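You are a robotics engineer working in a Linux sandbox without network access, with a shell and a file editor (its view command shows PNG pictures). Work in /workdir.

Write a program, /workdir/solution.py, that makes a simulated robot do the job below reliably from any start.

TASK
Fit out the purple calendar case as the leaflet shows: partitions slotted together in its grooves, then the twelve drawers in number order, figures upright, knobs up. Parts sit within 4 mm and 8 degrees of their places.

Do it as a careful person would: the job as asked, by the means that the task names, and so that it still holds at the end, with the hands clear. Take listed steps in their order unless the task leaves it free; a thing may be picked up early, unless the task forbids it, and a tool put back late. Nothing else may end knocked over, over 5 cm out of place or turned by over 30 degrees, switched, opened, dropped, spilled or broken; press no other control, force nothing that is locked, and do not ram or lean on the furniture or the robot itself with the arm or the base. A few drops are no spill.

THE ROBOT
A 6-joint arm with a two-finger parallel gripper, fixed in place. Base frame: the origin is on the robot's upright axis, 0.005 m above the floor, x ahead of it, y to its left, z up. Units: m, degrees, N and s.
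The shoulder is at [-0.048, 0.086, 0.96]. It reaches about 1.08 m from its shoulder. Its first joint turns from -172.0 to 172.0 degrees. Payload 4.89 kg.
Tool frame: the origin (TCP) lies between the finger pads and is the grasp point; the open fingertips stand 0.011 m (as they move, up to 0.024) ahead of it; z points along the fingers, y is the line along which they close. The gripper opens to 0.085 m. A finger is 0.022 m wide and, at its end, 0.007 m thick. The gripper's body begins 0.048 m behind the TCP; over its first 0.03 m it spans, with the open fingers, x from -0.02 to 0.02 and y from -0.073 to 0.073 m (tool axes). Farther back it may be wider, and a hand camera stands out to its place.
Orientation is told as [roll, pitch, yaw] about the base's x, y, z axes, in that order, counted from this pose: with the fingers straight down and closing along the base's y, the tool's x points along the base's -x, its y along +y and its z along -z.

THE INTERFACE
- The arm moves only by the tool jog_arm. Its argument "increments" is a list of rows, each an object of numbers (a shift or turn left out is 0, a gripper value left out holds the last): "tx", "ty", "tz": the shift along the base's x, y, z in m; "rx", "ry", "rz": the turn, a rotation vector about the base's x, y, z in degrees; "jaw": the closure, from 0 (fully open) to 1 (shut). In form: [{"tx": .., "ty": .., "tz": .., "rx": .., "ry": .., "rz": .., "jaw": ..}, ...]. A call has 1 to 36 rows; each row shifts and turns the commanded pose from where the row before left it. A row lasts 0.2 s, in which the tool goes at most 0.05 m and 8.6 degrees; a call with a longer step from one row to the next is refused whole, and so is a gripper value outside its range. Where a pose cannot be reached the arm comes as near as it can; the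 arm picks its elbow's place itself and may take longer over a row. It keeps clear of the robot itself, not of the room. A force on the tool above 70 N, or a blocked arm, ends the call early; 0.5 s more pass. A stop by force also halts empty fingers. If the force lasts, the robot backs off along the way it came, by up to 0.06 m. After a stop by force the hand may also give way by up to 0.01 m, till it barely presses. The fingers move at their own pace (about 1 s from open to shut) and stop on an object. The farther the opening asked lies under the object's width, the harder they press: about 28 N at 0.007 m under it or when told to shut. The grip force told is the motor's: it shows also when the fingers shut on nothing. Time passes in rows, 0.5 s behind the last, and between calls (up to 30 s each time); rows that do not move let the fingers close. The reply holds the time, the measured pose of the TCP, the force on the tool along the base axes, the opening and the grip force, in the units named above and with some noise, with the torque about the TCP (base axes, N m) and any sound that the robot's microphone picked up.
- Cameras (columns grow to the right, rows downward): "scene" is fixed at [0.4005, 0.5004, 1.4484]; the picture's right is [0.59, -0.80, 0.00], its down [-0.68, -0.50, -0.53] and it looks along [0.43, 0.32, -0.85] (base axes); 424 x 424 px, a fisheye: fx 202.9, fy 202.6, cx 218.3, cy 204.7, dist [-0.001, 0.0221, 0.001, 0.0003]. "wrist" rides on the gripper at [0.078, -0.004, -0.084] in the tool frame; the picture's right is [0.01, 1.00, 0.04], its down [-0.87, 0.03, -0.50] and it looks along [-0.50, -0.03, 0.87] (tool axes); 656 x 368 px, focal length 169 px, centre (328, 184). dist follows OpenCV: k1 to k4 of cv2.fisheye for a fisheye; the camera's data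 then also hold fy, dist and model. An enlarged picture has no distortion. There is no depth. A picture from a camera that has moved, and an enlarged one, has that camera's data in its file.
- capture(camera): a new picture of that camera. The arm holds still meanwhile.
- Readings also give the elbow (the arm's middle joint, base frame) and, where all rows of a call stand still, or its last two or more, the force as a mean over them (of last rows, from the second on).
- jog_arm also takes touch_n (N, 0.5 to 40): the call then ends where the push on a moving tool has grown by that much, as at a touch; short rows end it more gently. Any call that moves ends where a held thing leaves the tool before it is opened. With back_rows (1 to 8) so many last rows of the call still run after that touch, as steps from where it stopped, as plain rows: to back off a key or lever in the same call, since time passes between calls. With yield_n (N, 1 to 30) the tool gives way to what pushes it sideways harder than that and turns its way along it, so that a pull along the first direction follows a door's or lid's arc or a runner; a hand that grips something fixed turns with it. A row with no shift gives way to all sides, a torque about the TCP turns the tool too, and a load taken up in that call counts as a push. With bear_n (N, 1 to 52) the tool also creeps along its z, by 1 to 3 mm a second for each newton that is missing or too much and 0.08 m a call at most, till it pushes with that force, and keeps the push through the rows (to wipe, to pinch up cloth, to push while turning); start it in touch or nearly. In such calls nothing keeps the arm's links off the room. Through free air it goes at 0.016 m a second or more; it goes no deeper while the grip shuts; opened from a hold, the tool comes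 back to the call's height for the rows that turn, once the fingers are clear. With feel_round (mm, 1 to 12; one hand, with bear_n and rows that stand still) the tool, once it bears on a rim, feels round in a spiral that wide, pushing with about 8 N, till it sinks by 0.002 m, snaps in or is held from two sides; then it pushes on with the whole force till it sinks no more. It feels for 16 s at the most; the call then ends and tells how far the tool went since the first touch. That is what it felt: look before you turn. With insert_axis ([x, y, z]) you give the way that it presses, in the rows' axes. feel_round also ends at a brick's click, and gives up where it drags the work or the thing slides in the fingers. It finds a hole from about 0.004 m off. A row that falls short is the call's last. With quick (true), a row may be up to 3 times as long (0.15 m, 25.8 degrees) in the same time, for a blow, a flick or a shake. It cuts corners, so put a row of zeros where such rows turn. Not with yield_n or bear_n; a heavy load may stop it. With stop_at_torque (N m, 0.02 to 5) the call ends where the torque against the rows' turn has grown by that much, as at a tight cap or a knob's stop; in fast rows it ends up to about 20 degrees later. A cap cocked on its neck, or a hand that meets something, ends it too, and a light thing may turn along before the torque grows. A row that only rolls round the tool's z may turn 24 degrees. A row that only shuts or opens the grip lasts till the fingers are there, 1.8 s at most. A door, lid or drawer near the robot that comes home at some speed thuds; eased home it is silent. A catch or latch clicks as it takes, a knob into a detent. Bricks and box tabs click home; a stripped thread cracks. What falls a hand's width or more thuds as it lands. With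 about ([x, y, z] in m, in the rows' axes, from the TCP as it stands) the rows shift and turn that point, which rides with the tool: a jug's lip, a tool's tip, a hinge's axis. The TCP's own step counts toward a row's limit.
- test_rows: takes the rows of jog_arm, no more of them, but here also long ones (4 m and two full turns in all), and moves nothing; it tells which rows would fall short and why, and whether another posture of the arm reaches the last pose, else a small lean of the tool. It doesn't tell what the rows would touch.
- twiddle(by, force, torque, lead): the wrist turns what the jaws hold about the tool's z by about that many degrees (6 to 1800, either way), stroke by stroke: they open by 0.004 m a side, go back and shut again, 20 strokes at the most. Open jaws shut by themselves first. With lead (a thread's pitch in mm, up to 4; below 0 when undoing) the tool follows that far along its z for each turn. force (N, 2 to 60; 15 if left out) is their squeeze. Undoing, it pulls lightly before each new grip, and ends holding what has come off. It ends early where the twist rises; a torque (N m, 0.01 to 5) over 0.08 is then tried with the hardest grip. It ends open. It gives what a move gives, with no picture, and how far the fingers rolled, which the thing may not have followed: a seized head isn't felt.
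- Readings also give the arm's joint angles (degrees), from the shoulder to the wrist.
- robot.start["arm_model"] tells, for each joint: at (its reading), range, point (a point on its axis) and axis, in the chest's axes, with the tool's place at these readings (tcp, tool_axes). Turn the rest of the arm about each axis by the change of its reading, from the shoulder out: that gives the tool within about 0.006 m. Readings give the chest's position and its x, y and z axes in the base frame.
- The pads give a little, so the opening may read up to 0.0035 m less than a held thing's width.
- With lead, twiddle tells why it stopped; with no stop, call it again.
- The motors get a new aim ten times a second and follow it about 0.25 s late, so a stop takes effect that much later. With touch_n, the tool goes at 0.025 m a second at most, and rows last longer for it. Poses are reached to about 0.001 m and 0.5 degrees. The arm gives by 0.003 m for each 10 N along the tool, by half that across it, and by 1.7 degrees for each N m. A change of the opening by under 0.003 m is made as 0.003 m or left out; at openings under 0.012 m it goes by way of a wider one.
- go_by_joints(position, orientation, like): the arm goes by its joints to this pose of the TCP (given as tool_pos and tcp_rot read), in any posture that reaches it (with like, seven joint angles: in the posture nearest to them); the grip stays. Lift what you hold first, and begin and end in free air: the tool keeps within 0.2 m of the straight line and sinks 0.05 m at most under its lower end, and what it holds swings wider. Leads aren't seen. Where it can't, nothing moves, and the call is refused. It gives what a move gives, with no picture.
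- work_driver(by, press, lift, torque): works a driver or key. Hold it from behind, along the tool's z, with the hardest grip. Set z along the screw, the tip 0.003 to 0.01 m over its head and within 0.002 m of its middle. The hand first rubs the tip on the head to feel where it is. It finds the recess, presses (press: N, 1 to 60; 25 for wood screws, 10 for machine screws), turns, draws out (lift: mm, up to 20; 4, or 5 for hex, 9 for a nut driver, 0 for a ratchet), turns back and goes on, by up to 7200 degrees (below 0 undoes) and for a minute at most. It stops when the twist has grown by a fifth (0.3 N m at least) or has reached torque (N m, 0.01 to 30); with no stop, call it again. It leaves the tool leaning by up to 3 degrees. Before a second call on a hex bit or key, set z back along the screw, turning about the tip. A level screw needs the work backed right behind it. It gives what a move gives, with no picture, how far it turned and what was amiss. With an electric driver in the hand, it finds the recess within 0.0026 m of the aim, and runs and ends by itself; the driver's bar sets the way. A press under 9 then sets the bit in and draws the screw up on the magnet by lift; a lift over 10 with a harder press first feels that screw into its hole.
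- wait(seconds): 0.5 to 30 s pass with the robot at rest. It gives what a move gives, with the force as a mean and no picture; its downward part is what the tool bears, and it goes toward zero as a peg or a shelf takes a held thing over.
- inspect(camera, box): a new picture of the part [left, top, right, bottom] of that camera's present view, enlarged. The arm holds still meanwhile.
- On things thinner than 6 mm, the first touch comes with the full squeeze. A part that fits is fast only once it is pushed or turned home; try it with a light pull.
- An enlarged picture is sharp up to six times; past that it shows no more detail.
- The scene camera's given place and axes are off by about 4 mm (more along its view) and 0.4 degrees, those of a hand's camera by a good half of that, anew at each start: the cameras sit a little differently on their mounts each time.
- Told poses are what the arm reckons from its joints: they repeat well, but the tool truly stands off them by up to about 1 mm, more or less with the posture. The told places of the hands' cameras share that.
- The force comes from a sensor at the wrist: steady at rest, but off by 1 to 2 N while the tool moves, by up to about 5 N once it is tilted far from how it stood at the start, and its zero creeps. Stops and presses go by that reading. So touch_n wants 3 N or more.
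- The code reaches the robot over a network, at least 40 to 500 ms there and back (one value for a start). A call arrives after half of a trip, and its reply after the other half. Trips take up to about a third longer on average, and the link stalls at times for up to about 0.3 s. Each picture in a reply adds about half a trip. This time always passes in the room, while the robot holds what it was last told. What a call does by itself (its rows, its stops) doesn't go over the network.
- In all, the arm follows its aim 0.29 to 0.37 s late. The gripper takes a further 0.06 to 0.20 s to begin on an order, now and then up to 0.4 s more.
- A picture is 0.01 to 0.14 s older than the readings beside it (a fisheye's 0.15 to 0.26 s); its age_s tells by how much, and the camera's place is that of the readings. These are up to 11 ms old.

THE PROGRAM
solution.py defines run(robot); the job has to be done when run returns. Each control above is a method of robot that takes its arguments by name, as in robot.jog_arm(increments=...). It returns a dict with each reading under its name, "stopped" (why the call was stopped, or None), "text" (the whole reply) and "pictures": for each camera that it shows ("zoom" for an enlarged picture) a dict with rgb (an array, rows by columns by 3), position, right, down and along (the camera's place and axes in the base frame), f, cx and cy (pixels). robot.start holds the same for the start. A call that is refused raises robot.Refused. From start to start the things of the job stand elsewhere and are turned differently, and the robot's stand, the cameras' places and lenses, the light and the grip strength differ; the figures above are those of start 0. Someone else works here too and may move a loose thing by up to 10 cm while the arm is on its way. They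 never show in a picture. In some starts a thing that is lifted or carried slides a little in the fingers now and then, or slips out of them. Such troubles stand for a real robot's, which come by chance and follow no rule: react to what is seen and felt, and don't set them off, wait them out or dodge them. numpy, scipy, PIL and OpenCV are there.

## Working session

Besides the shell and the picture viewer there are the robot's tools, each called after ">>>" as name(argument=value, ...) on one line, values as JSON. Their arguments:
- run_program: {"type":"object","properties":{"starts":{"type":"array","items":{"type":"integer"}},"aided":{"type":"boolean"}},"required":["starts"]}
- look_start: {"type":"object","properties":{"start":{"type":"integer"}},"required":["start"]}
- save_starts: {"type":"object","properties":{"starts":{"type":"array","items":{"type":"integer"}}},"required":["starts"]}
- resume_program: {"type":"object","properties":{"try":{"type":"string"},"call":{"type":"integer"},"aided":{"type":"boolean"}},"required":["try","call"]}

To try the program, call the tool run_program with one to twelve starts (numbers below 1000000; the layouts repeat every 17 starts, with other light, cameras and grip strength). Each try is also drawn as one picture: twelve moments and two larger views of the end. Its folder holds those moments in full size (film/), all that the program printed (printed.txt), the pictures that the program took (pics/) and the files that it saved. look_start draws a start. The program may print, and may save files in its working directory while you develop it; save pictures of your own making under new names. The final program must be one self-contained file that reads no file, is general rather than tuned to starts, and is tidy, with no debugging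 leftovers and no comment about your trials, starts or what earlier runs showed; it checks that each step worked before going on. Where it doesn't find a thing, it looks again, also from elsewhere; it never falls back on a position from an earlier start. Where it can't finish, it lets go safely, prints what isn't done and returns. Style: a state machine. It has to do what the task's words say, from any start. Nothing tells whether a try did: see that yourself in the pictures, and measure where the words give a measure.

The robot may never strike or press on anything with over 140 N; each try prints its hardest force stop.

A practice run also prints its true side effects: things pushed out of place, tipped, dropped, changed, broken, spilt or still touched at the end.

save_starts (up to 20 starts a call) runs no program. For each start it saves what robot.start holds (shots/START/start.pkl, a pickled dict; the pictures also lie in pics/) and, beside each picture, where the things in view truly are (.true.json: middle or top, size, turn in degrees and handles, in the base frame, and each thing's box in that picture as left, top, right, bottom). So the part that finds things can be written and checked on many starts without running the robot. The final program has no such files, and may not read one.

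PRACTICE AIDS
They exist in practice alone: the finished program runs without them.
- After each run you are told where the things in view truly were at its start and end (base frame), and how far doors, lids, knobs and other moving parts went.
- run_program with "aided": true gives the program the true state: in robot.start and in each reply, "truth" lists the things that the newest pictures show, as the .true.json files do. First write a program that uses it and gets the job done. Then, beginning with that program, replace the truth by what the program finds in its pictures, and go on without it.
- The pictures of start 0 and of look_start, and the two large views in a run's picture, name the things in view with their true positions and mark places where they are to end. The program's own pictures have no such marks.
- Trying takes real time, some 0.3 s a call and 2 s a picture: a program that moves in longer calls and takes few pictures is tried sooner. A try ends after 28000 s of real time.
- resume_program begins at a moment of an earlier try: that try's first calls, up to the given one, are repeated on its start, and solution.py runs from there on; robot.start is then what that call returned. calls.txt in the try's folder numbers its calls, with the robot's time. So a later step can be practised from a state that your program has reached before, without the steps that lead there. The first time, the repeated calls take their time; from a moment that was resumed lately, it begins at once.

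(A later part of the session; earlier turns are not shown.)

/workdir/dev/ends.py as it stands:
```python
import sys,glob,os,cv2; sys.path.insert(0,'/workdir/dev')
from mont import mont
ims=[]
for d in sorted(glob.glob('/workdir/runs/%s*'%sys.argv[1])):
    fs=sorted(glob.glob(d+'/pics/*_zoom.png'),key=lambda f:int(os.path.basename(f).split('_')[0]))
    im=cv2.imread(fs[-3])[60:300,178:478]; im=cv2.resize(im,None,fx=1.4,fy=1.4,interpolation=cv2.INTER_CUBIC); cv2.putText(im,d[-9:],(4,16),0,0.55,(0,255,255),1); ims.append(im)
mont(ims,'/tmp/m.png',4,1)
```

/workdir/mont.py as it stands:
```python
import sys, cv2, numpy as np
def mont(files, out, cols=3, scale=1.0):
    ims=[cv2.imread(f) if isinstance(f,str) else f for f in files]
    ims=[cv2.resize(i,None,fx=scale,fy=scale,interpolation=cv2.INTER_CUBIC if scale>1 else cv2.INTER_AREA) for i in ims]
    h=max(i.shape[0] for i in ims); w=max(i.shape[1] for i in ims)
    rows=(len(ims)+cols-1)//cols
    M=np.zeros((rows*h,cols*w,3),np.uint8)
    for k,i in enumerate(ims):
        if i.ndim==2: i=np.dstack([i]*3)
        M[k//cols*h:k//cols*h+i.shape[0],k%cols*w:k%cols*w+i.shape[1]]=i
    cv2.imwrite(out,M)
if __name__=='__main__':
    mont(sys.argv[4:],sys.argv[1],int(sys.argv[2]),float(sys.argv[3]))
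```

>>> run_program(starts=[4013,4014,4015,4016,4017,4018,4019,4020,4021,4022,4023,4024])

```text
start 4013: the program ran to its end; ended at 954 s after 466 calls; force stops 0; side effects: none; picture: runs/032_start4013/film.png
truly, at the start (base frame, m): purple calendar case middle [0.677, 0.255, 0.771], turned -103.0 degrees; long partition middle [0.677, 0.567, 0.775], turned -102.0 degrees; long partition middle [0.718, 0.559, 0.775], turned -102.0 degrees; short partition middle [0.759, 0.55, 0.775], turned 78.0 degrees; short partition middle [0.801, 0.542, 0.775], turned 78.0 degrees; short partition middle [0.842, 0.533, 0.775], turned 78.0 degrees; day one drawer middle [0.831, 0.354, 0.776], turned 163.0 degrees; day two drawer middle [0.558, 0.065, 0.776], turned 78.0 degrees; day three drawer middle [0.55, -0.12, 0.776], turned 15.0 degrees; day four drawer middle [0.557, -0.021, 0.776], turned -149.0 degrees; day five drawer middle [0.793, -0.081, 0.776], turned 157.0 degrees; day six drawer middle [0.686, 0.013, 0.776], turned -71.0 degrees; day seven drawer middle [0.799, 0.036, 0.776], turned 121.0 degrees; day eight drawer middle [0.812, 0.171, 0.776], turned 120.0 degrees; day nine drawer middle [0.534, 0.401, 0.776], turned -169.0 degrees; day ten drawer middle [0.688, -0.169, 0.776], turned -8.0 degrees
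truly, at the end (base frame, m): purple calendar case middle [0.677, 0.255, 0.771], turned -103.0 degrees; long partition middle [0.7, 0.249, 0.773], turned -104.0 degrees; long partition middle [0.653, 0.26, 0.773], turned -103.0 degrees; short partition middle [0.665, 0.208, 0.773], turned -13.0 degrees; short partition middle [0.677, 0.255, 0.773], turned -14.0 degrees; short partition middle [0.688, 0.301, 0.773], turned 167.0 degrees; day one drawer middle [0.741, 0.314, 0.779], turned -105.0 degrees; day two drawer middle [0.73, 0.267, 0.779], turned -103.0 degrees; day three drawer middle [0.718, 0.22, 0.779], turned -104.0 degrees; day four drawer middle [0.707, 0.174, 0.779], turned -104.0 degrees; day five drawer middle [0.694, 0.324, 0.779], turned -104.0 degrees; day six drawer middle [0.683, 0.277, 0.779], turned -103.0 degrees; day seven drawer middle [0.671, 0.232, 0.779], turned -104.0 degrees; day eight drawer middle [0.661, 0.186, 0.779], turned -104.0 degrees; day nine drawer middle [0.648, 0.336, 0.779], turned -104.0 degrees; day ten drawer middle [0.636, 0.289, 0.779], turned -103.0 degrees
The case is fitted out.

start 4014: the program ran to its end; ended at 958 s after 477 calls; force stops 0; side effects: none; picture: runs/032_start4014/film.png
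truly, at the start (base frame, m): purple calendar case middle [0.676, 0.22, 0.772], turned -174.0 degrees; long partition middle [0.563, 0.459, 0.776], turned -68.0 degrees; long partition middle [0.606, 0.477, 0.776], turned -68.0 degrees; short partition middle [0.649, 0.494, 0.776], turned 112.0 degrees; short partition middle [0.691, 0.511, 0.776], turned 112.0 degrees; short partition middle [0.734, 0.528, 0.776], turned 112.0 degrees; day one drawer middle [0.805, -0.096, 0.777], turned 99.0 degrees; day two drawer middle [0.653, -0.135, 0.777], turned 125.0 degrees; day three drawer middle [0.487, -0.179, 0.777], turned 141.0 degrees; day four drawer middle [0.587, 0.061, 0.777], turned -155.0 degrees; day five drawer middle [0.499, 0.192, 0.777], turned 148.0 degrees; day six drawer middle [0.577, -0.043, 0.777], turned -100.0 degrees; day seven drawer middle [0.56, -0.198, 0.777], turned -58.0 degrees; day eight drawer middle [0.497, 0.321, 0.777], turned -81.0 degrees; day nine drawer middle [0.473, -0.067, 0.777], turned -146.0 degrees; day ten drawer middle [0.474, 0.066, 0.777], turned -76.0 degrees
truly, at the end (base frame, m): purple calendar case middle [0.675, 0.219, 0.772], turned -174.0 degrees; long partition middle [0.678, 0.194, 0.774], turned 6.0 degrees; long partition middle [0.673, 0.246, 0.774], turned 6.0 degrees; short partition middle [0.623, 0.214, 0.774], turned 96.0 degrees; short partition middle [0.675, 0.22, 0.774], turned 96.0 degrees; short partition middle [0.727, 0.225, 0.774], turned 96.0 degrees; day one drawer middle [0.758, 0.176, 0.781], turned -173.0 degrees; day two drawer middle [0.707, 0.171, 0.781], turned -173.0 degrees; day three drawer middle [0.655, 0.165, 0.781], turned -174.0 degrees; day four drawer middle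 [0.603, 0.159, 0.781], turned -174.0 degrees; day five drawer middle [0.754, 0.228, 0.781], turned -174.0 degrees; day six drawer middle [0.702, 0.222, 0.781], turned -173.0 degrees; day seven drawer middle [0.65, 0.216, 0.781], turned -174.0 degrees; day eight drawer middle [0.597, 0.212, 0.781], turned -174.0 degrees; day nine drawer middle [0.748, 0.28, 0.781], turned -174.0 degrees; day ten drawer middle [0.696, 0.274, 0.781], turned -174.0 degrees
APPROACH: drawer 12 isn't where it was
The case is fitted out.

start 4015: the program ran to its end; ended at 948 s after 467 calls; force stops 0; side effects: none; picture: runs/032_start4015/film.png
truly, at the start (base frame, m): purple calendar case middle [0.689, 0.121, 0.754], turned -99.0 degrees; long partition middle [0.58, 0.491, 0.758], turned -121.0 degrees; long partition middle [0.617, 0.468, 0.758], turned -121.0 degrees; short partition middle [0.655, 0.445, 0.758], turned 59.0 degrees; short partition middle [0.693, 0.422, 0.758], turned 59.0 degrees; short partition middle [0.745, 0.377, 0.752], turned 60.0 degrees; day one drawer middle [0.502, -0.196, 0.759], turned -137.0 degrees; day two drawer middle [0.698, -0.04, 0.759], turned -53.0 degrees; day three drawer middle [0.738, -0.119, 0.759], turned -74.0 degrees; day four drawer middle [0.688, -0.325, 0.759], turned -134.0 degrees; day five drawer middle [0.835, -0.262, 0.759], turned 75.0 degrees; day six drawer middle [0.752, -0.262, 0.759], turned -3.0 degrees; day seven drawer middle [0.831, 0.203, 0.759], turned 112.0 degrees; day eight drawer middle [0.984, -0.126, 0.759], turned -177.0 degrees; day nine drawer middle [0.529, 0.209, 0.759], turned -72.0 degrees; day ten drawer middle [0.553, -0.027, 0.759], turned 145.0 degrees
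truly, at the end (base frame, m): purple calendar case middle [0.689, 0.12, 0.754], turned -99.0 degrees; long partition middle [0.714, 0.116, 0.756], turned -99.0 degrees; long partition middle [0.665, 0.124, 0.756], turned -99.0 degrees; short partition middle [0.681, 0.071, 0.756], turned -9.0 degrees; short partition middle [0.69, 0.12, 0.756], turned -9.0 degrees; short partition middle [0.697, 0.169, 0.756], turned -9.0 degrees; day one drawer middle [0.751, 0.186, 0.763], turned -99.0 degrees; day two drawer middle [0.743, 0.136, 0.763], turned -100.0 degrees; day three drawer middle [0.735, 0.087, 0.763], turned -99.0 degrees; day four drawer middle [0.725, 0.038, 0.763], turned -99.0 degrees; day five drawer middle [0.702, 0.194, 0.763], turned -99.0 degrees; day six drawer middle [0.693, 0.145, 0.763], turned -99.0 degrees; day seven drawer middle [0.685, 0.095, 0.763], turned -99.0 degrees; day eight drawer middle [0.677, 0.046, 0.763], turned -100.0 degrees; day nine drawer middle [0.652, 0.202, 0.763], turned -99.0 degrees; day ten drawer middle [0.644, 0.153, 0.763], turned -100.0 degrees
The case is fitted out.

start 4016: the program ran to its end; ended at 1114 s after 511 calls; force stops 0; side effects: none; picture: runs/032_start4016/film.png
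truly, at the start (base frame, m): purple calendar case middle [0.749, 0.146, 0.769], turned -175.0 degrees; long partition middle [0.54, 0.367, 0.773], turned -93.0 degrees; long partition middle [0.583, 0.365, 0.773], turned -93.0 degrees; short partition middle [0.626, 0.363, 0.773], turned 87.0 degrees; short partition middle [0.669, 0.362, 0.773], turned 87.0 degrees; short partition middle [0.712, 0.36, 0.773], turned 87.0 degrees; day one drawer middle [0.818, -0.164, 0.774], turned -2.0 degrees; day two drawer middle [0.587, 0.034, 0.774], turned 160.0 degrees; day three drawer middle [0.577, -0.185, 0.774], turned 112.0 degrees; day four drawer middle [0.495, -0.367, 0.774], turned 62.0 degrees; day five drawer middle [0.648, -0.19, 0.774], turned -101.0 degrees; day six drawer middle [0.783, 0.0, 0.774], turned -107.0 degrees; day seven drawer middle [0.485, -0.228, 0.774], turned -153.0 degrees; day eight drawer middle [0.496, 0.072, 0.774], turned 171.0 degrees; day nine drawer middle [0.658, 0.002, 0.774], turned 113.0 degrees; day ten drawer middle [0.652, -0.083, 0.774], turned 155.0 degrees
truly, at the end (base frame, m): purple calendar case middle [0.749, 0.145, 0.769], turned -174.0 degrees; long partition middle [0.752, 0.121, 0.771], turned -174.0 degrees; long partition middle [0.747, 0.17, 0.771], turned -174.0 degrees; short partition middle [0.701, 0.141, 0.771], turned -84.0 degrees; short partition middle [0.749, 0.145, 0.771], turned -84.0 degrees; short partition middle [0.798, 0.15, 0.771], turned -84.0 degrees; day one drawer middle [0.827, 0.103, 0.778], turned -174.0 degrees; day two drawer middle [0.779, 0.099, 0.778], turned -174.0 degrees; day three drawer middle [0.73, 0.094, 0.778], turned -174.0 degrees; day four drawer middle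 [0.681, 0.089, 0.778], turned -174.0 degrees; day five drawer middle [0.822, 0.153, 0.778], turned -175.0 degrees; day six drawer middle [0.773, 0.148, 0.778], turned -175.0 degrees; day seven drawer middle [0.725, 0.143, 0.778], turned -174.0 degrees; day eight drawer middle [0.677, 0.138, 0.778], turned -174.0 degrees; day nine drawer middle [0.817, 0.202, 0.778], turned -174.0 degrees; day ten drawer middle [0.769, 0.196, 0.778], turned -173.0 degrees
INSERT: a long partition caught on an edge
CARRY: stopped in row 1: the held thing left the tool; the commanded pose is now the measured one
The case is fitted out.

start 4017: the program ran to its end; ended at 1305 s after 568 calls; force stops 0; side effects: none; picture: runs/032_start4017/film.png
truly, at the start (base frame, m): purple calendar case middle [0.721, 0.321, 0.755], turned -89.0 degrees; long partition middle [0.582, 0.596, 0.759], turned -105.0 degrees; long partition middle [0.627, 0.585, 0.759], turned -105.0 degrees; short partition middle [0.671, 0.573, 0.759], turned 75.0 degrees; short partition middle [0.715, 0.561, 0.759], turned 75.0 degrees; short partition middle [0.759, 0.55, 0.759], turned 75.0 degrees; day one drawer middle [0.563, 0.141, 0.76], turned -27.0 degrees; day two drawer middle [0.911, 0.353, 0.76], turned 16.0 degrees; day three drawer middle [0.593, 0.224, 0.76], turned 104.0 degrees; day four drawer middle [1.023, 0.034, 0.76], turned -54.0 degrees; day five drawer middle [0.732, -0.031, 0.76], turned -35.0 degrees; day six drawer middle [0.946, -0.12, 0.76], turned -11.0 degrees; day seven drawer middle [0.783, 0.141, 0.76], turned -134.0 degrees; day eight drawer middle [0.66, 0.09, 0.76], turned 102.0 degrees; day nine drawer middle [0.802, -0.148, 0.76], turned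 73.0 degrees; day ten drawer middle [0.895, 0.06, 0.76], turned -152.0 degrees
truly, at the end (base frame, m): purple calendar case middle [0.721, 0.321, 0.755], turned -89.0 degrees; long partition middle [0.747, 0.321, 0.757], turned 91.0 degrees; long partition middle [0.696, 0.32, 0.757], turned 91.0 degrees; short partition middle [0.722, 0.269, 0.757], turned 1.0 degrees; short partition middle [0.722, 0.321, 0.757], turned 1.0 degrees; short partition middle [0.72, 0.373, 0.757], turned 1.0 degrees; day one drawer middle [0.772, 0.4, 0.764], turned -89.0 degrees; day two drawer middle [0.773, 0.348, 0.764], turned -88.0 degrees; day three drawer middle [0.774, 0.296, 0.764], turned -89.0 degrees; day four drawer middle [0.774, 0.244, 0.764], turned -89.0 degrees; day five drawer middle [0.72, 0.398, 0.764], turned -89.0 degrees; day six drawer middle [0.721, 0.347, 0.764], turned -89.0 degrees; day seven drawer middle [0.722, 0.295, 0.764], turned -89.0 degrees; day eight drawer middle [0.723, 0.244, 0.764], turned -89.0 degrees; day nine drawer middle [0.668, 0.398, 0.764], turned -89.0 degrees; day ten drawer middle [0.669, 0.345, 0.764], turned -89.0 degrees
CARRY: stopped in row 25: the held thing left the tool; the commanded pose is now the measured one
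CARRY: stopped in row 9: the held thing left the tool; the commanded pose is now the measured one
The case is fitted out.

start 4018: the program ran to its end; ended at 889 s after 452 calls; force stops 0; side effects: none; picture: runs/032_start4018/film.png
truly, at the start (base frame, m): purple calendar case middle [0.603, 0.265, 0.77], turned -69.0 degrees; long partition middle [0.447, 0.551, 0.774], turned -104.0 degrees; long partition middle [0.494, 0.54, 0.774], turned -104.0 degrees; short partition middle [0.542, 0.528, 0.774], turned 76.0 degrees; short partition middle [0.589, 0.517, 0.774], turned 76.0 degrees; short partition middle [0.636, 0.505, 0.774], turned 76.0 degrees; day one drawer middle [0.501, -0.041, 0.775], turned -169.0 degrees; day two drawer middle [0.869, -0.013, 0.775], turned -35.0 degrees; day three drawer middle [0.524, -0.153, 0.775], turned 170.0 degrees; day four drawer middle [0.644, -0.038, 0.775], turned 9.0 degrees; day five drawer middle [0.779, 0.372, 0.775], turned 177.0 degrees; day six drawer middle [0.774, -0.103, 0.775], turned 31.0 degrees; day seven drawer middle [0.488, 0.1, 0.775], turned 108.0 degrees; day eight drawer middle [0.663, -0.2, 0.775], turned -131.0 degrees; day nine drawer middle [0.789, 0.08, 0.775], turned 75.0 degrees; day ten drawer middle [0.473, 0.225, 0.775], turned 27.0 degrees
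truly, at the end (base frame, m): purple calendar case middle [0.603, 0.265, 0.77], turned -69.0 degrees; long partition middle [0.629, 0.275, 0.772], turned 111.0 degrees; long partition middle [0.577, 0.255, 0.772], turned 111.0 degrees; short partition middle [0.623, 0.214, 0.772], turned 21.0 degrees; short partition middle [0.603, 0.265, 0.772], turned 21.0 degrees; short partition middle [0.583, 0.316, 0.772], turned 21.0 degrees; day one drawer middle [0.626, 0.362, 0.779], turned -69.0 degrees; day two drawer middle [0.645, 0.311, 0.779], turned -69.0 degrees; day three drawer middle [0.664, 0.259, 0.779], turned -69.0 degrees; day four drawer middle [0.684, 0.207, 0.779], turned -69.0 degrees; day five drawer middle [0.574, 0.343, 0.779], turned -69.0 degrees; day six drawer middle [0.594, 0.29, 0.779], turned -69.0 degrees; day seven drawer middle [0.613, 0.24, 0.779], turned -72.0 degrees; day eight drawer middle [0.633, 0.188, 0.779], turned -69.0 degrees; day nine drawer middle [0.523, 0.322, 0.779], turned -70.0 degrees; day ten drawer middle [0.542, 0.271, 0.779], turned -68.0 degrees
The case is fitted out.

start 4019: the program ran to its end; ended at 875 s after 465 calls; force stops 0; side effects: none; picture: runs/032_start4019/film.png
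truly, at the start (base frame, m): purple calendar case middle [0.744, 0.237, 0.768], turned -98.0 degrees; long partition middle [0.708, 0.518, 0.771], turned -97.0 degrees; long partition middle [0.747, 0.496, 0.771], turned -97.0 degrees; short partition middle [0.791, 0.495, 0.771], turned 83.0 degrees; short partition middle [0.833, 0.489, 0.771], turned 83.0 degrees; short partition middle [0.875, 0.484, 0.771], turned 83.0 degrees; day one drawer middle [0.924, 0.319, 0.772], turned -9.0 degrees; day two drawer middle [0.933, 0.058, 0.772], turned 175.0 degrees; day three drawer middle [0.707, 0.024, 0.772], turned 48.0 degrees; day four drawer middle [0.63, -0.055, 0.772], turned -56.0 degrees; day five drawer middle [0.84, -0.101, 0.772], turned -156.0 degrees; day six drawer middle [0.707, -0.26, 0.772], turned -136.0 degrees; day seven drawer middle [0.578, 0.257, 0.772], turned 179.0 degrees; day eight drawer middle [0.879, 0.168, 0.772], turned 60.0 degrees; day nine drawer middle [0.85, 0.054, 0.772], turned -137.0 degrees; day ten drawer middle [0.977, -0.073, 0.772], turned 179.0 degrees
truly, at the end (base frame, m): purple calendar case middle [0.743, 0.237, 0.768], turned -98.0 degrees; long partition middle [0.767, 0.233, 0.769], turned -98.0 degrees; long partition middle [0.72, 0.241, 0.769], turned -98.0 degrees; short partition middle [0.737, 0.189, 0.769], turned -8.0 degrees; short partition middle [0.743, 0.237, 0.769], turned 172.0 degrees; short partition middle [0.75, 0.284, 0.769], turned 172.0 degrees; day one drawer middle [0.802, 0.302, 0.776], turned -98.0 degrees; day two drawer middle [0.795, 0.254, 0.776], turned -98.0 degrees; day three drawer middle [0.787, 0.207, 0.776], turned -98.0 degrees; day four drawer middle [0.78, 0.158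, 0.776], turned -98.0 degrees; day five drawer middle [0.754, 0.308, 0.776], turned -98.0 degrees; day six drawer middle [0.747, 0.261, 0.776], turned -98.0 degrees; day seven drawer middle [0.74, 0.213, 0.776], turned -98.0 degrees; day eight drawer middle [0.733, 0.166, 0.776], turned -98.0 degrees; day nine drawer middle [0.707, 0.315, 0.776], turned -99.0 degrees; day ten drawer middle [0.699, 0.267, 0.776], turned -98.0 degrees
The case is fitted out.

start 4020: the program ran to its end; ended at 931 s after 457 calls; force stops 0; side effects: none; picture: runs/032_start4020/film.png
truly, at the start (base frame, m): purple calendar case middle [0.753, 0.232, 0.756], turned -171.0 degrees; long partition middle [0.624, 0.47, 0.76], turned -113.0 degrees; long partition middle [0.655, 0.432, 0.76], turned -113.0 degrees; short partition middle [0.704, 0.436, 0.76], turned 67.0 degrees; short partition middle [0.744, 0.42, 0.76], turned 67.0 degrees; short partition middle [0.783, 0.403, 0.76], turned 67.0 degrees; day one drawer middle [0.812, 0.058, 0.761], turned 52.0 degrees; day two drawer middle [0.534, -0.1, 0.761], turned 173.0 degrees; day three drawer middle [0.785, -0.138, 0.761], turned 53.0 degrees; day four drawer middle [0.833, -0.009, 0.761], turned 102.0 degrees; day five drawer middle [0.731, 0.029, 0.761], turned -93.0 degrees; day six drawer middle [0.734, -0.081, 0.761], turned -140.0 degrees; day seven drawer middle [0.62, -0.084, 0.761], turned 113.0 degrees; day eight drawer middle [0.606, 0.013, 0.761], turned -90.0 degrees; day nine drawer middle [0.521, 0.121, 0.761], turned 93.0 degrees; day ten drawer middle [0.659, -0.179, 0.761], turned 36.0 degrees
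truly, at the end (base frame, m): purple calendar case middle [0.754, 0.232, 0.756], turned -171.0 degrees; long partition middle [0.758, 0.208, 0.758], turned -171.0 degrees; long partition middle [0.75, 0.256, 0.758], turned -171.0 degrees; short partition middle [0.706, 0.225, 0.758], turned -81.0 degrees; short partition middle [0.754, 0.232, 0.758], turned -81.0 degrees; short partition middle [0.802, 0.24, 0.758], turned -81.0 degrees; day one drawer middle [0.834, 0.195, 0.765], turned -171.0 degrees; day two drawer middle [0.786, 0.187, 0.765], turned -171.0 degrees; day three drawer middle [0.738, 0.18, 0.765], turned -171.0 degrees; day four drawer middle [0.689, 0.172, 0.765], turned -170.0 degrees; day five drawer middle [0.827, 0.243, 0.765], turned -171.0 degrees; day six drawer middle [0.778, 0.236, 0.765], turned -171.0 degrees; day seven drawer middle [0.73, 0.228, 0.765], turned -171.0 degrees; day eight drawer middle [0.682, 0.221, 0.765], turned -171.0 degrees; day nine drawer middle [0.819, 0.291, 0.765], turned -171.0 degrees; day ten drawer middle [0.771, 0.284, 0.765], turned -171.0 degrees
The case is fitted out.

start 4021: the program ran to its end; ended at 875 s after 453 calls; force stops 0; side effects: none; picture: runs/032_start4021/film.png
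truly, at the start (base frame, m): purple calendar case middle [0.697, 0.069, 0.753], turned -112.0 degrees; long partition middle [0.696, 0.409, 0.757], turned -123.0 degrees; long partition middle [0.732, 0.387, 0.757], turned -123.0 degrees; short partition middle [0.771, 0.37, 0.757], turned 57.0 degrees; short partition middle [0.807, 0.347, 0.757], turned 57.0 degrees; short partition middle [0.842, 0.324, 0.757], turned 57.0 degrees; day one drawer middle [0.819, 0.028, 0.758], turned 21.0 degrees; day two drawer middle [0.535, -0.341, 0.758], turned -13.0 degrees; day three drawer middle [0.499, -0.172, 0.758], turned -50.0 degrees; day four drawer middle [0.53, -0.037, 0.758], turned -161.0 degrees; day five drawer middle [0.738, -0.142, 0.758], turned -151.0 degrees; day six drawer middle [0.705, -0.208, 0.758], turned 135.0 degrees; day seven drawer middle [0.59, -0.218, 0.758], turned -141.0 degrees; day eight drawer middle [0.657, -0.384, 0.758], turned 137.0 degrees; day nine drawer middle [0.563, 0.068, 0.758], turned 71.0 degrees; day ten drawer middle [0.756, -0.386, 0.758], turned 176.0 degrees
truly, at the end (base frame, m): purple calendar case middle [0.697, 0.068, 0.753], turned -112.0 degrees; long partition middle [0.719, 0.059, 0.755], turned -112.0 degrees; long partition middle [0.675, 0.077, 0.755], turned -112.0 degrees; short partition middle [0.679, 0.024, 0.755], turned -22.0 degrees; short partition middle [0.697, 0.068, 0.755], turned -22.0 degrees; short partition middle [0.715, 0.112, 0.755], turned -22.0 degrees; day one drawer middle [0.769, 0.116, 0.762], turned -112.0 degrees; day two drawer middle [0.75, 0.073, 0.762], turned -112.0 degrees; day three drawer middle [0.733, 0.028, 0.762], turned -112.0 degrees; day four drawer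 middle [0.715, -0.017, 0.762], turned -112.0 degrees; day five drawer middle [0.724, 0.134, 0.762], turned -112.0 degrees; day six drawer middle [0.706, 0.09, 0.762], turned -112.0 degrees; day seven drawer middle [0.688, 0.046, 0.762], turned -112.0 degrees; day eight drawer middle [0.67, 0.001, 0.762], turned -112.0 degrees; day nine drawer middle [0.68, 0.152, 0.762], turned -112.0 degrees; day ten drawer middle [0.663, 0.108, 0.762], turned -112.0 degrees
The case is fitted out.

start 4022: the program ran to its end; ended at 977 s after 477 calls; force stops 0; side effects: none; picture: runs/032_start4022/film.png
truly, at the start (base frame, m): purple calendar case middle [0.693, 0.275, 0.772], turned 118.0 degrees; long partition middle [0.574, 0.602, 0.776], turned -109.0 degrees; long partition middle [0.615, 0.587, 0.776], turned -109.0 degrees; short partition middle [0.656, 0.572, 0.776], turned 71.0 degrees; short partition middle [0.698, 0.558, 0.776], turned 71.0 degrees; short partition middle [0.739, 0.543, 0.776], turned 71.0 degrees; day one drawer middle [0.749, 0.104, 0.777], turned -158.0 degrees; day two drawer middle [0.773, -0.074, 0.777], turned 77.0 degrees; day three drawer middle [0.991, -0.043, 0.777], turned 58.0 degrees; day four drawer middle [0.876, 0.284, 0.777], turned -118.0 degrees; day five drawer middle [0.914, 0.071, 0.777], turned 25.0 degrees; day six drawer middle [0.844, 0.182, 0.777], turned 92.0 degrees; day seven drawer middle [0.849, -0.012, 0.777], turned 91.0 degrees; day eight drawer middle [0.687, 0.02, 0.777], turned 69.0 degrees; day nine drawer middle [0.671, -0.086, 0.777], turned 179.0 degrees; day ten drawer middle [0.76, -0.151, 0.777], turned 47.0 degrees
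truly, at the end (base frame, m): purple calendar case middle [0.694, 0.275, 0.772], turned 118.0 degrees; long partition middle [0.672, 0.263, 0.774], turned 118.0 degrees; long partition middle [0.716, 0.287, 0.774], turned 118.0 degrees; short partition middle [0.671, 0.318, 0.774], turned 28.0 degrees; short partition middle [0.694, 0.275, 0.774], turned 28.0 degrees; short partition middle [0.717, 0.231, 0.774], turned 28.0 degrees; day one drawer middle [0.685, 0.186, 0.781], turned 118.0 degrees; day two drawer middle [0.661, 0.23, 0.781], turned 118.0 degrees; day three drawer middle [0.639, 0.273, 0.781], turned 118.0 degrees; day four drawer middle [0.616, 0.317, 0.781], turned 118.0 degrees; day five drawer middle [0.729, 0.208, 0.781], turned 118.0 degrees; day six drawer middle [0.706, 0.252, 0.781], turned 118.0 degrees; day seven drawer middle [0.683, 0.296, 0.781], turned 118.0 degrees; day eight drawer middle [0.659, 0.341, 0.781], turned 118.0 degrees; day nine drawer middle [0.773, 0.232, 0.781], turned 118.0 degrees; day ten drawer middle [0.749, 0.276, 0.781], turned 118.0 degrees
APPROACH: drawer 2 isn't where it was
The case is fitted out.

start 4023: the program ran to its end; ended at 1038 s after 516 calls; force stops 0; side effects: none; picture: runs/032_start4023/film.png
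truly, at the start (base frame, m): purple calendar case middle [0.73, 0.296, 0.771], turned -85.0 degrees; long partition middle [0.712, 0.529, 0.774], turned -68.0 degrees; long partition middle [0.758, 0.541, 0.774], turned -68.0 degrees; short partition middle [0.796, 0.563, 0.774], turned 112.0 degrees; short partition middle [0.838, 0.581, 0.774], turned 112.0 degrees; short partition middle [0.879, 0.598, 0.774], turned 112.0 degrees; day one drawer middle [0.983, 0.005, 0.776], turned 39.0 degrees; day two drawer middle [0.866, 0.062, 0.776], turned -1.0 degrees; day three drawer middle [0.759, 0.092, 0.776], turned 95.0 degrees; day four drawer middle [0.855, -0.129, 0.776], turned -68.0 degrees; day five drawer middle [0.768, 0.028, 0.776], turned -94.0 degrees; day six drawer middle [0.691, -0.101, 0.776], turned 162.0 degrees; day seven drawer middle [0.668, 0.001, 0.776], turned 95.0 degrees; day eight drawer middle [0.648, 0.104, 0.776], turned 135.0 degrees; day nine drawer middle [0.594, 0.011, 0.776], turned -152.0 degrees; day ten drawer middle [0.888, 0.184, 0.776], turned -55.0 degrees
truly, at the end (base frame, m): purple calendar case middle [0.73, 0.296, 0.77], turned -85.0 degrees; long partition middle [0.755, 0.298, 0.772], turned -85.0 degrees; long partition middle [0.704, 0.294, 0.772], turned -85.0 degrees; short partition middle [0.734, 0.245, 0.772], turned -175.0 degrees; short partition middle [0.729, 0.296, 0.772], turned -175.0 degrees; short partition middle [0.725, 0.347, 0.772], turned -175.0 degrees; day one drawer middle [0.774, 0.378, 0.78], turned -84.0 degrees; day two drawer middle [0.779, 0.326, 0.78], turned -85.0 degrees; day three drawer middle [0.784, 0.275, 0.78], turned -85.0 degrees; day four drawer middle [0.788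, 0.224, 0.78], turned -85.0 degrees; day five drawer middle [0.723, 0.373, 0.78], turned -85.0 degrees; day six drawer middle [0.728, 0.322, 0.78], turned -84.0 degrees; day seven drawer middle [0.732, 0.27, 0.78], turned -85.0 degrees; day eight drawer middle [0.737, 0.219, 0.78], turned -85.0 degrees; day nine drawer middle [0.672, 0.367, 0.78], turned -85.0 degrees; day ten drawer middle [0.677, 0.317, 0.78], turned -85.0 degrees
CARRY: stopped in row 7: the held thing left the tool; the commanded pose is now the measured one
The case is fitted out.

start 4024: the program ran to its end; ended at 870 s after 445 calls; force stops 0; side effects: none; picture: runs/032_start4024/film.png
truly, at the start (base frame, m): purple calendar case middle [0.695, 0.103, 0.767], turned -104.0 degrees; long partition middle [0.623, 0.355, 0.771], turned -67.0 degrees; long partition middle [0.665, 0.373, 0.771], turned -67.0 degrees; short partition middle [0.707, 0.391, 0.771], turned -68.0 degrees; short partition middle [0.75, 0.409, 0.771], turned 113.0 degrees; short partition middle [0.792, 0.427, 0.771], turned 113.0 degrees; day one drawer middle [0.513, -0.106, 0.772], turned 93.0 degrees; day two drawer middle [0.554, -0.015, 0.772], turned 125.0 degrees; day three drawer middle [0.819, -0.201, 0.772], turned -16.0 degrees; day four drawer middle [0.675, -0.252, 0.772], turned 10.0 degrees; day five drawer middle [0.981, -0.213, 0.772], turned -120.0 degrees; day six drawer middle [0.575, -0.238, 0.772], turned -49.0 degrees; day seven drawer middle [0.556, 0.12, 0.772], turned -51.0 degrees; day eight drawer middle [0.517, -0.282, 0.772], turned -33.0 degrees; day nine drawer middle [0.671, -0.375, 0.772], turned 77.0 degrees; day ten drawer middle [0.715, -0.13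, 0.772], turned 109.0 degrees
truly, at the end (base frame, m): purple calendar case middle [0.696, 0.103, 0.767], turned -104.0 degrees; long partition middle [0.722, 0.097, 0.769], turned 76.0 degrees; long partition middle [0.671, 0.11, 0.769], turned 76.0 degrees; short partition middle [0.684, 0.053, 0.769], turned -14.0 degrees; short partition middle [0.696, 0.104, 0.769], turned 166.0 degrees; short partition middle [0.709, 0.154, 0.769], turned 166.0 degrees; day one drawer middle [0.767, 0.166, 0.776], turned -104.0 degrees; day two drawer middle [0.754, 0.116, 0.776], turned -104.0 degrees; day three drawer middle [0.74, 0.066, 0.776], turned -104.0 degrees; day four drawer middle [0.728, 0.015, 0.776], turned -104.0 degrees; day five drawer middle [0.716, 0.179, 0.776], turned -104.0 degrees; day six drawer middle [0.703, 0.129, 0.776], turned -104.0 degrees; day seven drawer middle [0.69, 0.078, 0.776], turned -104.0 degrees; day eight drawer middle [0.678, 0.027, 0.776], turned -104.0 degrees; day nine drawer middle [0.665, 0.192, 0.776], turned -104.0 degrees; day ten drawer middle [0.652, 0.141, 0.776], turned -104.0 degrees
The case is fitted out.
```

```bash
cd /workdir; python3 dev/ends.py 032
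```

```text
(no output)
```

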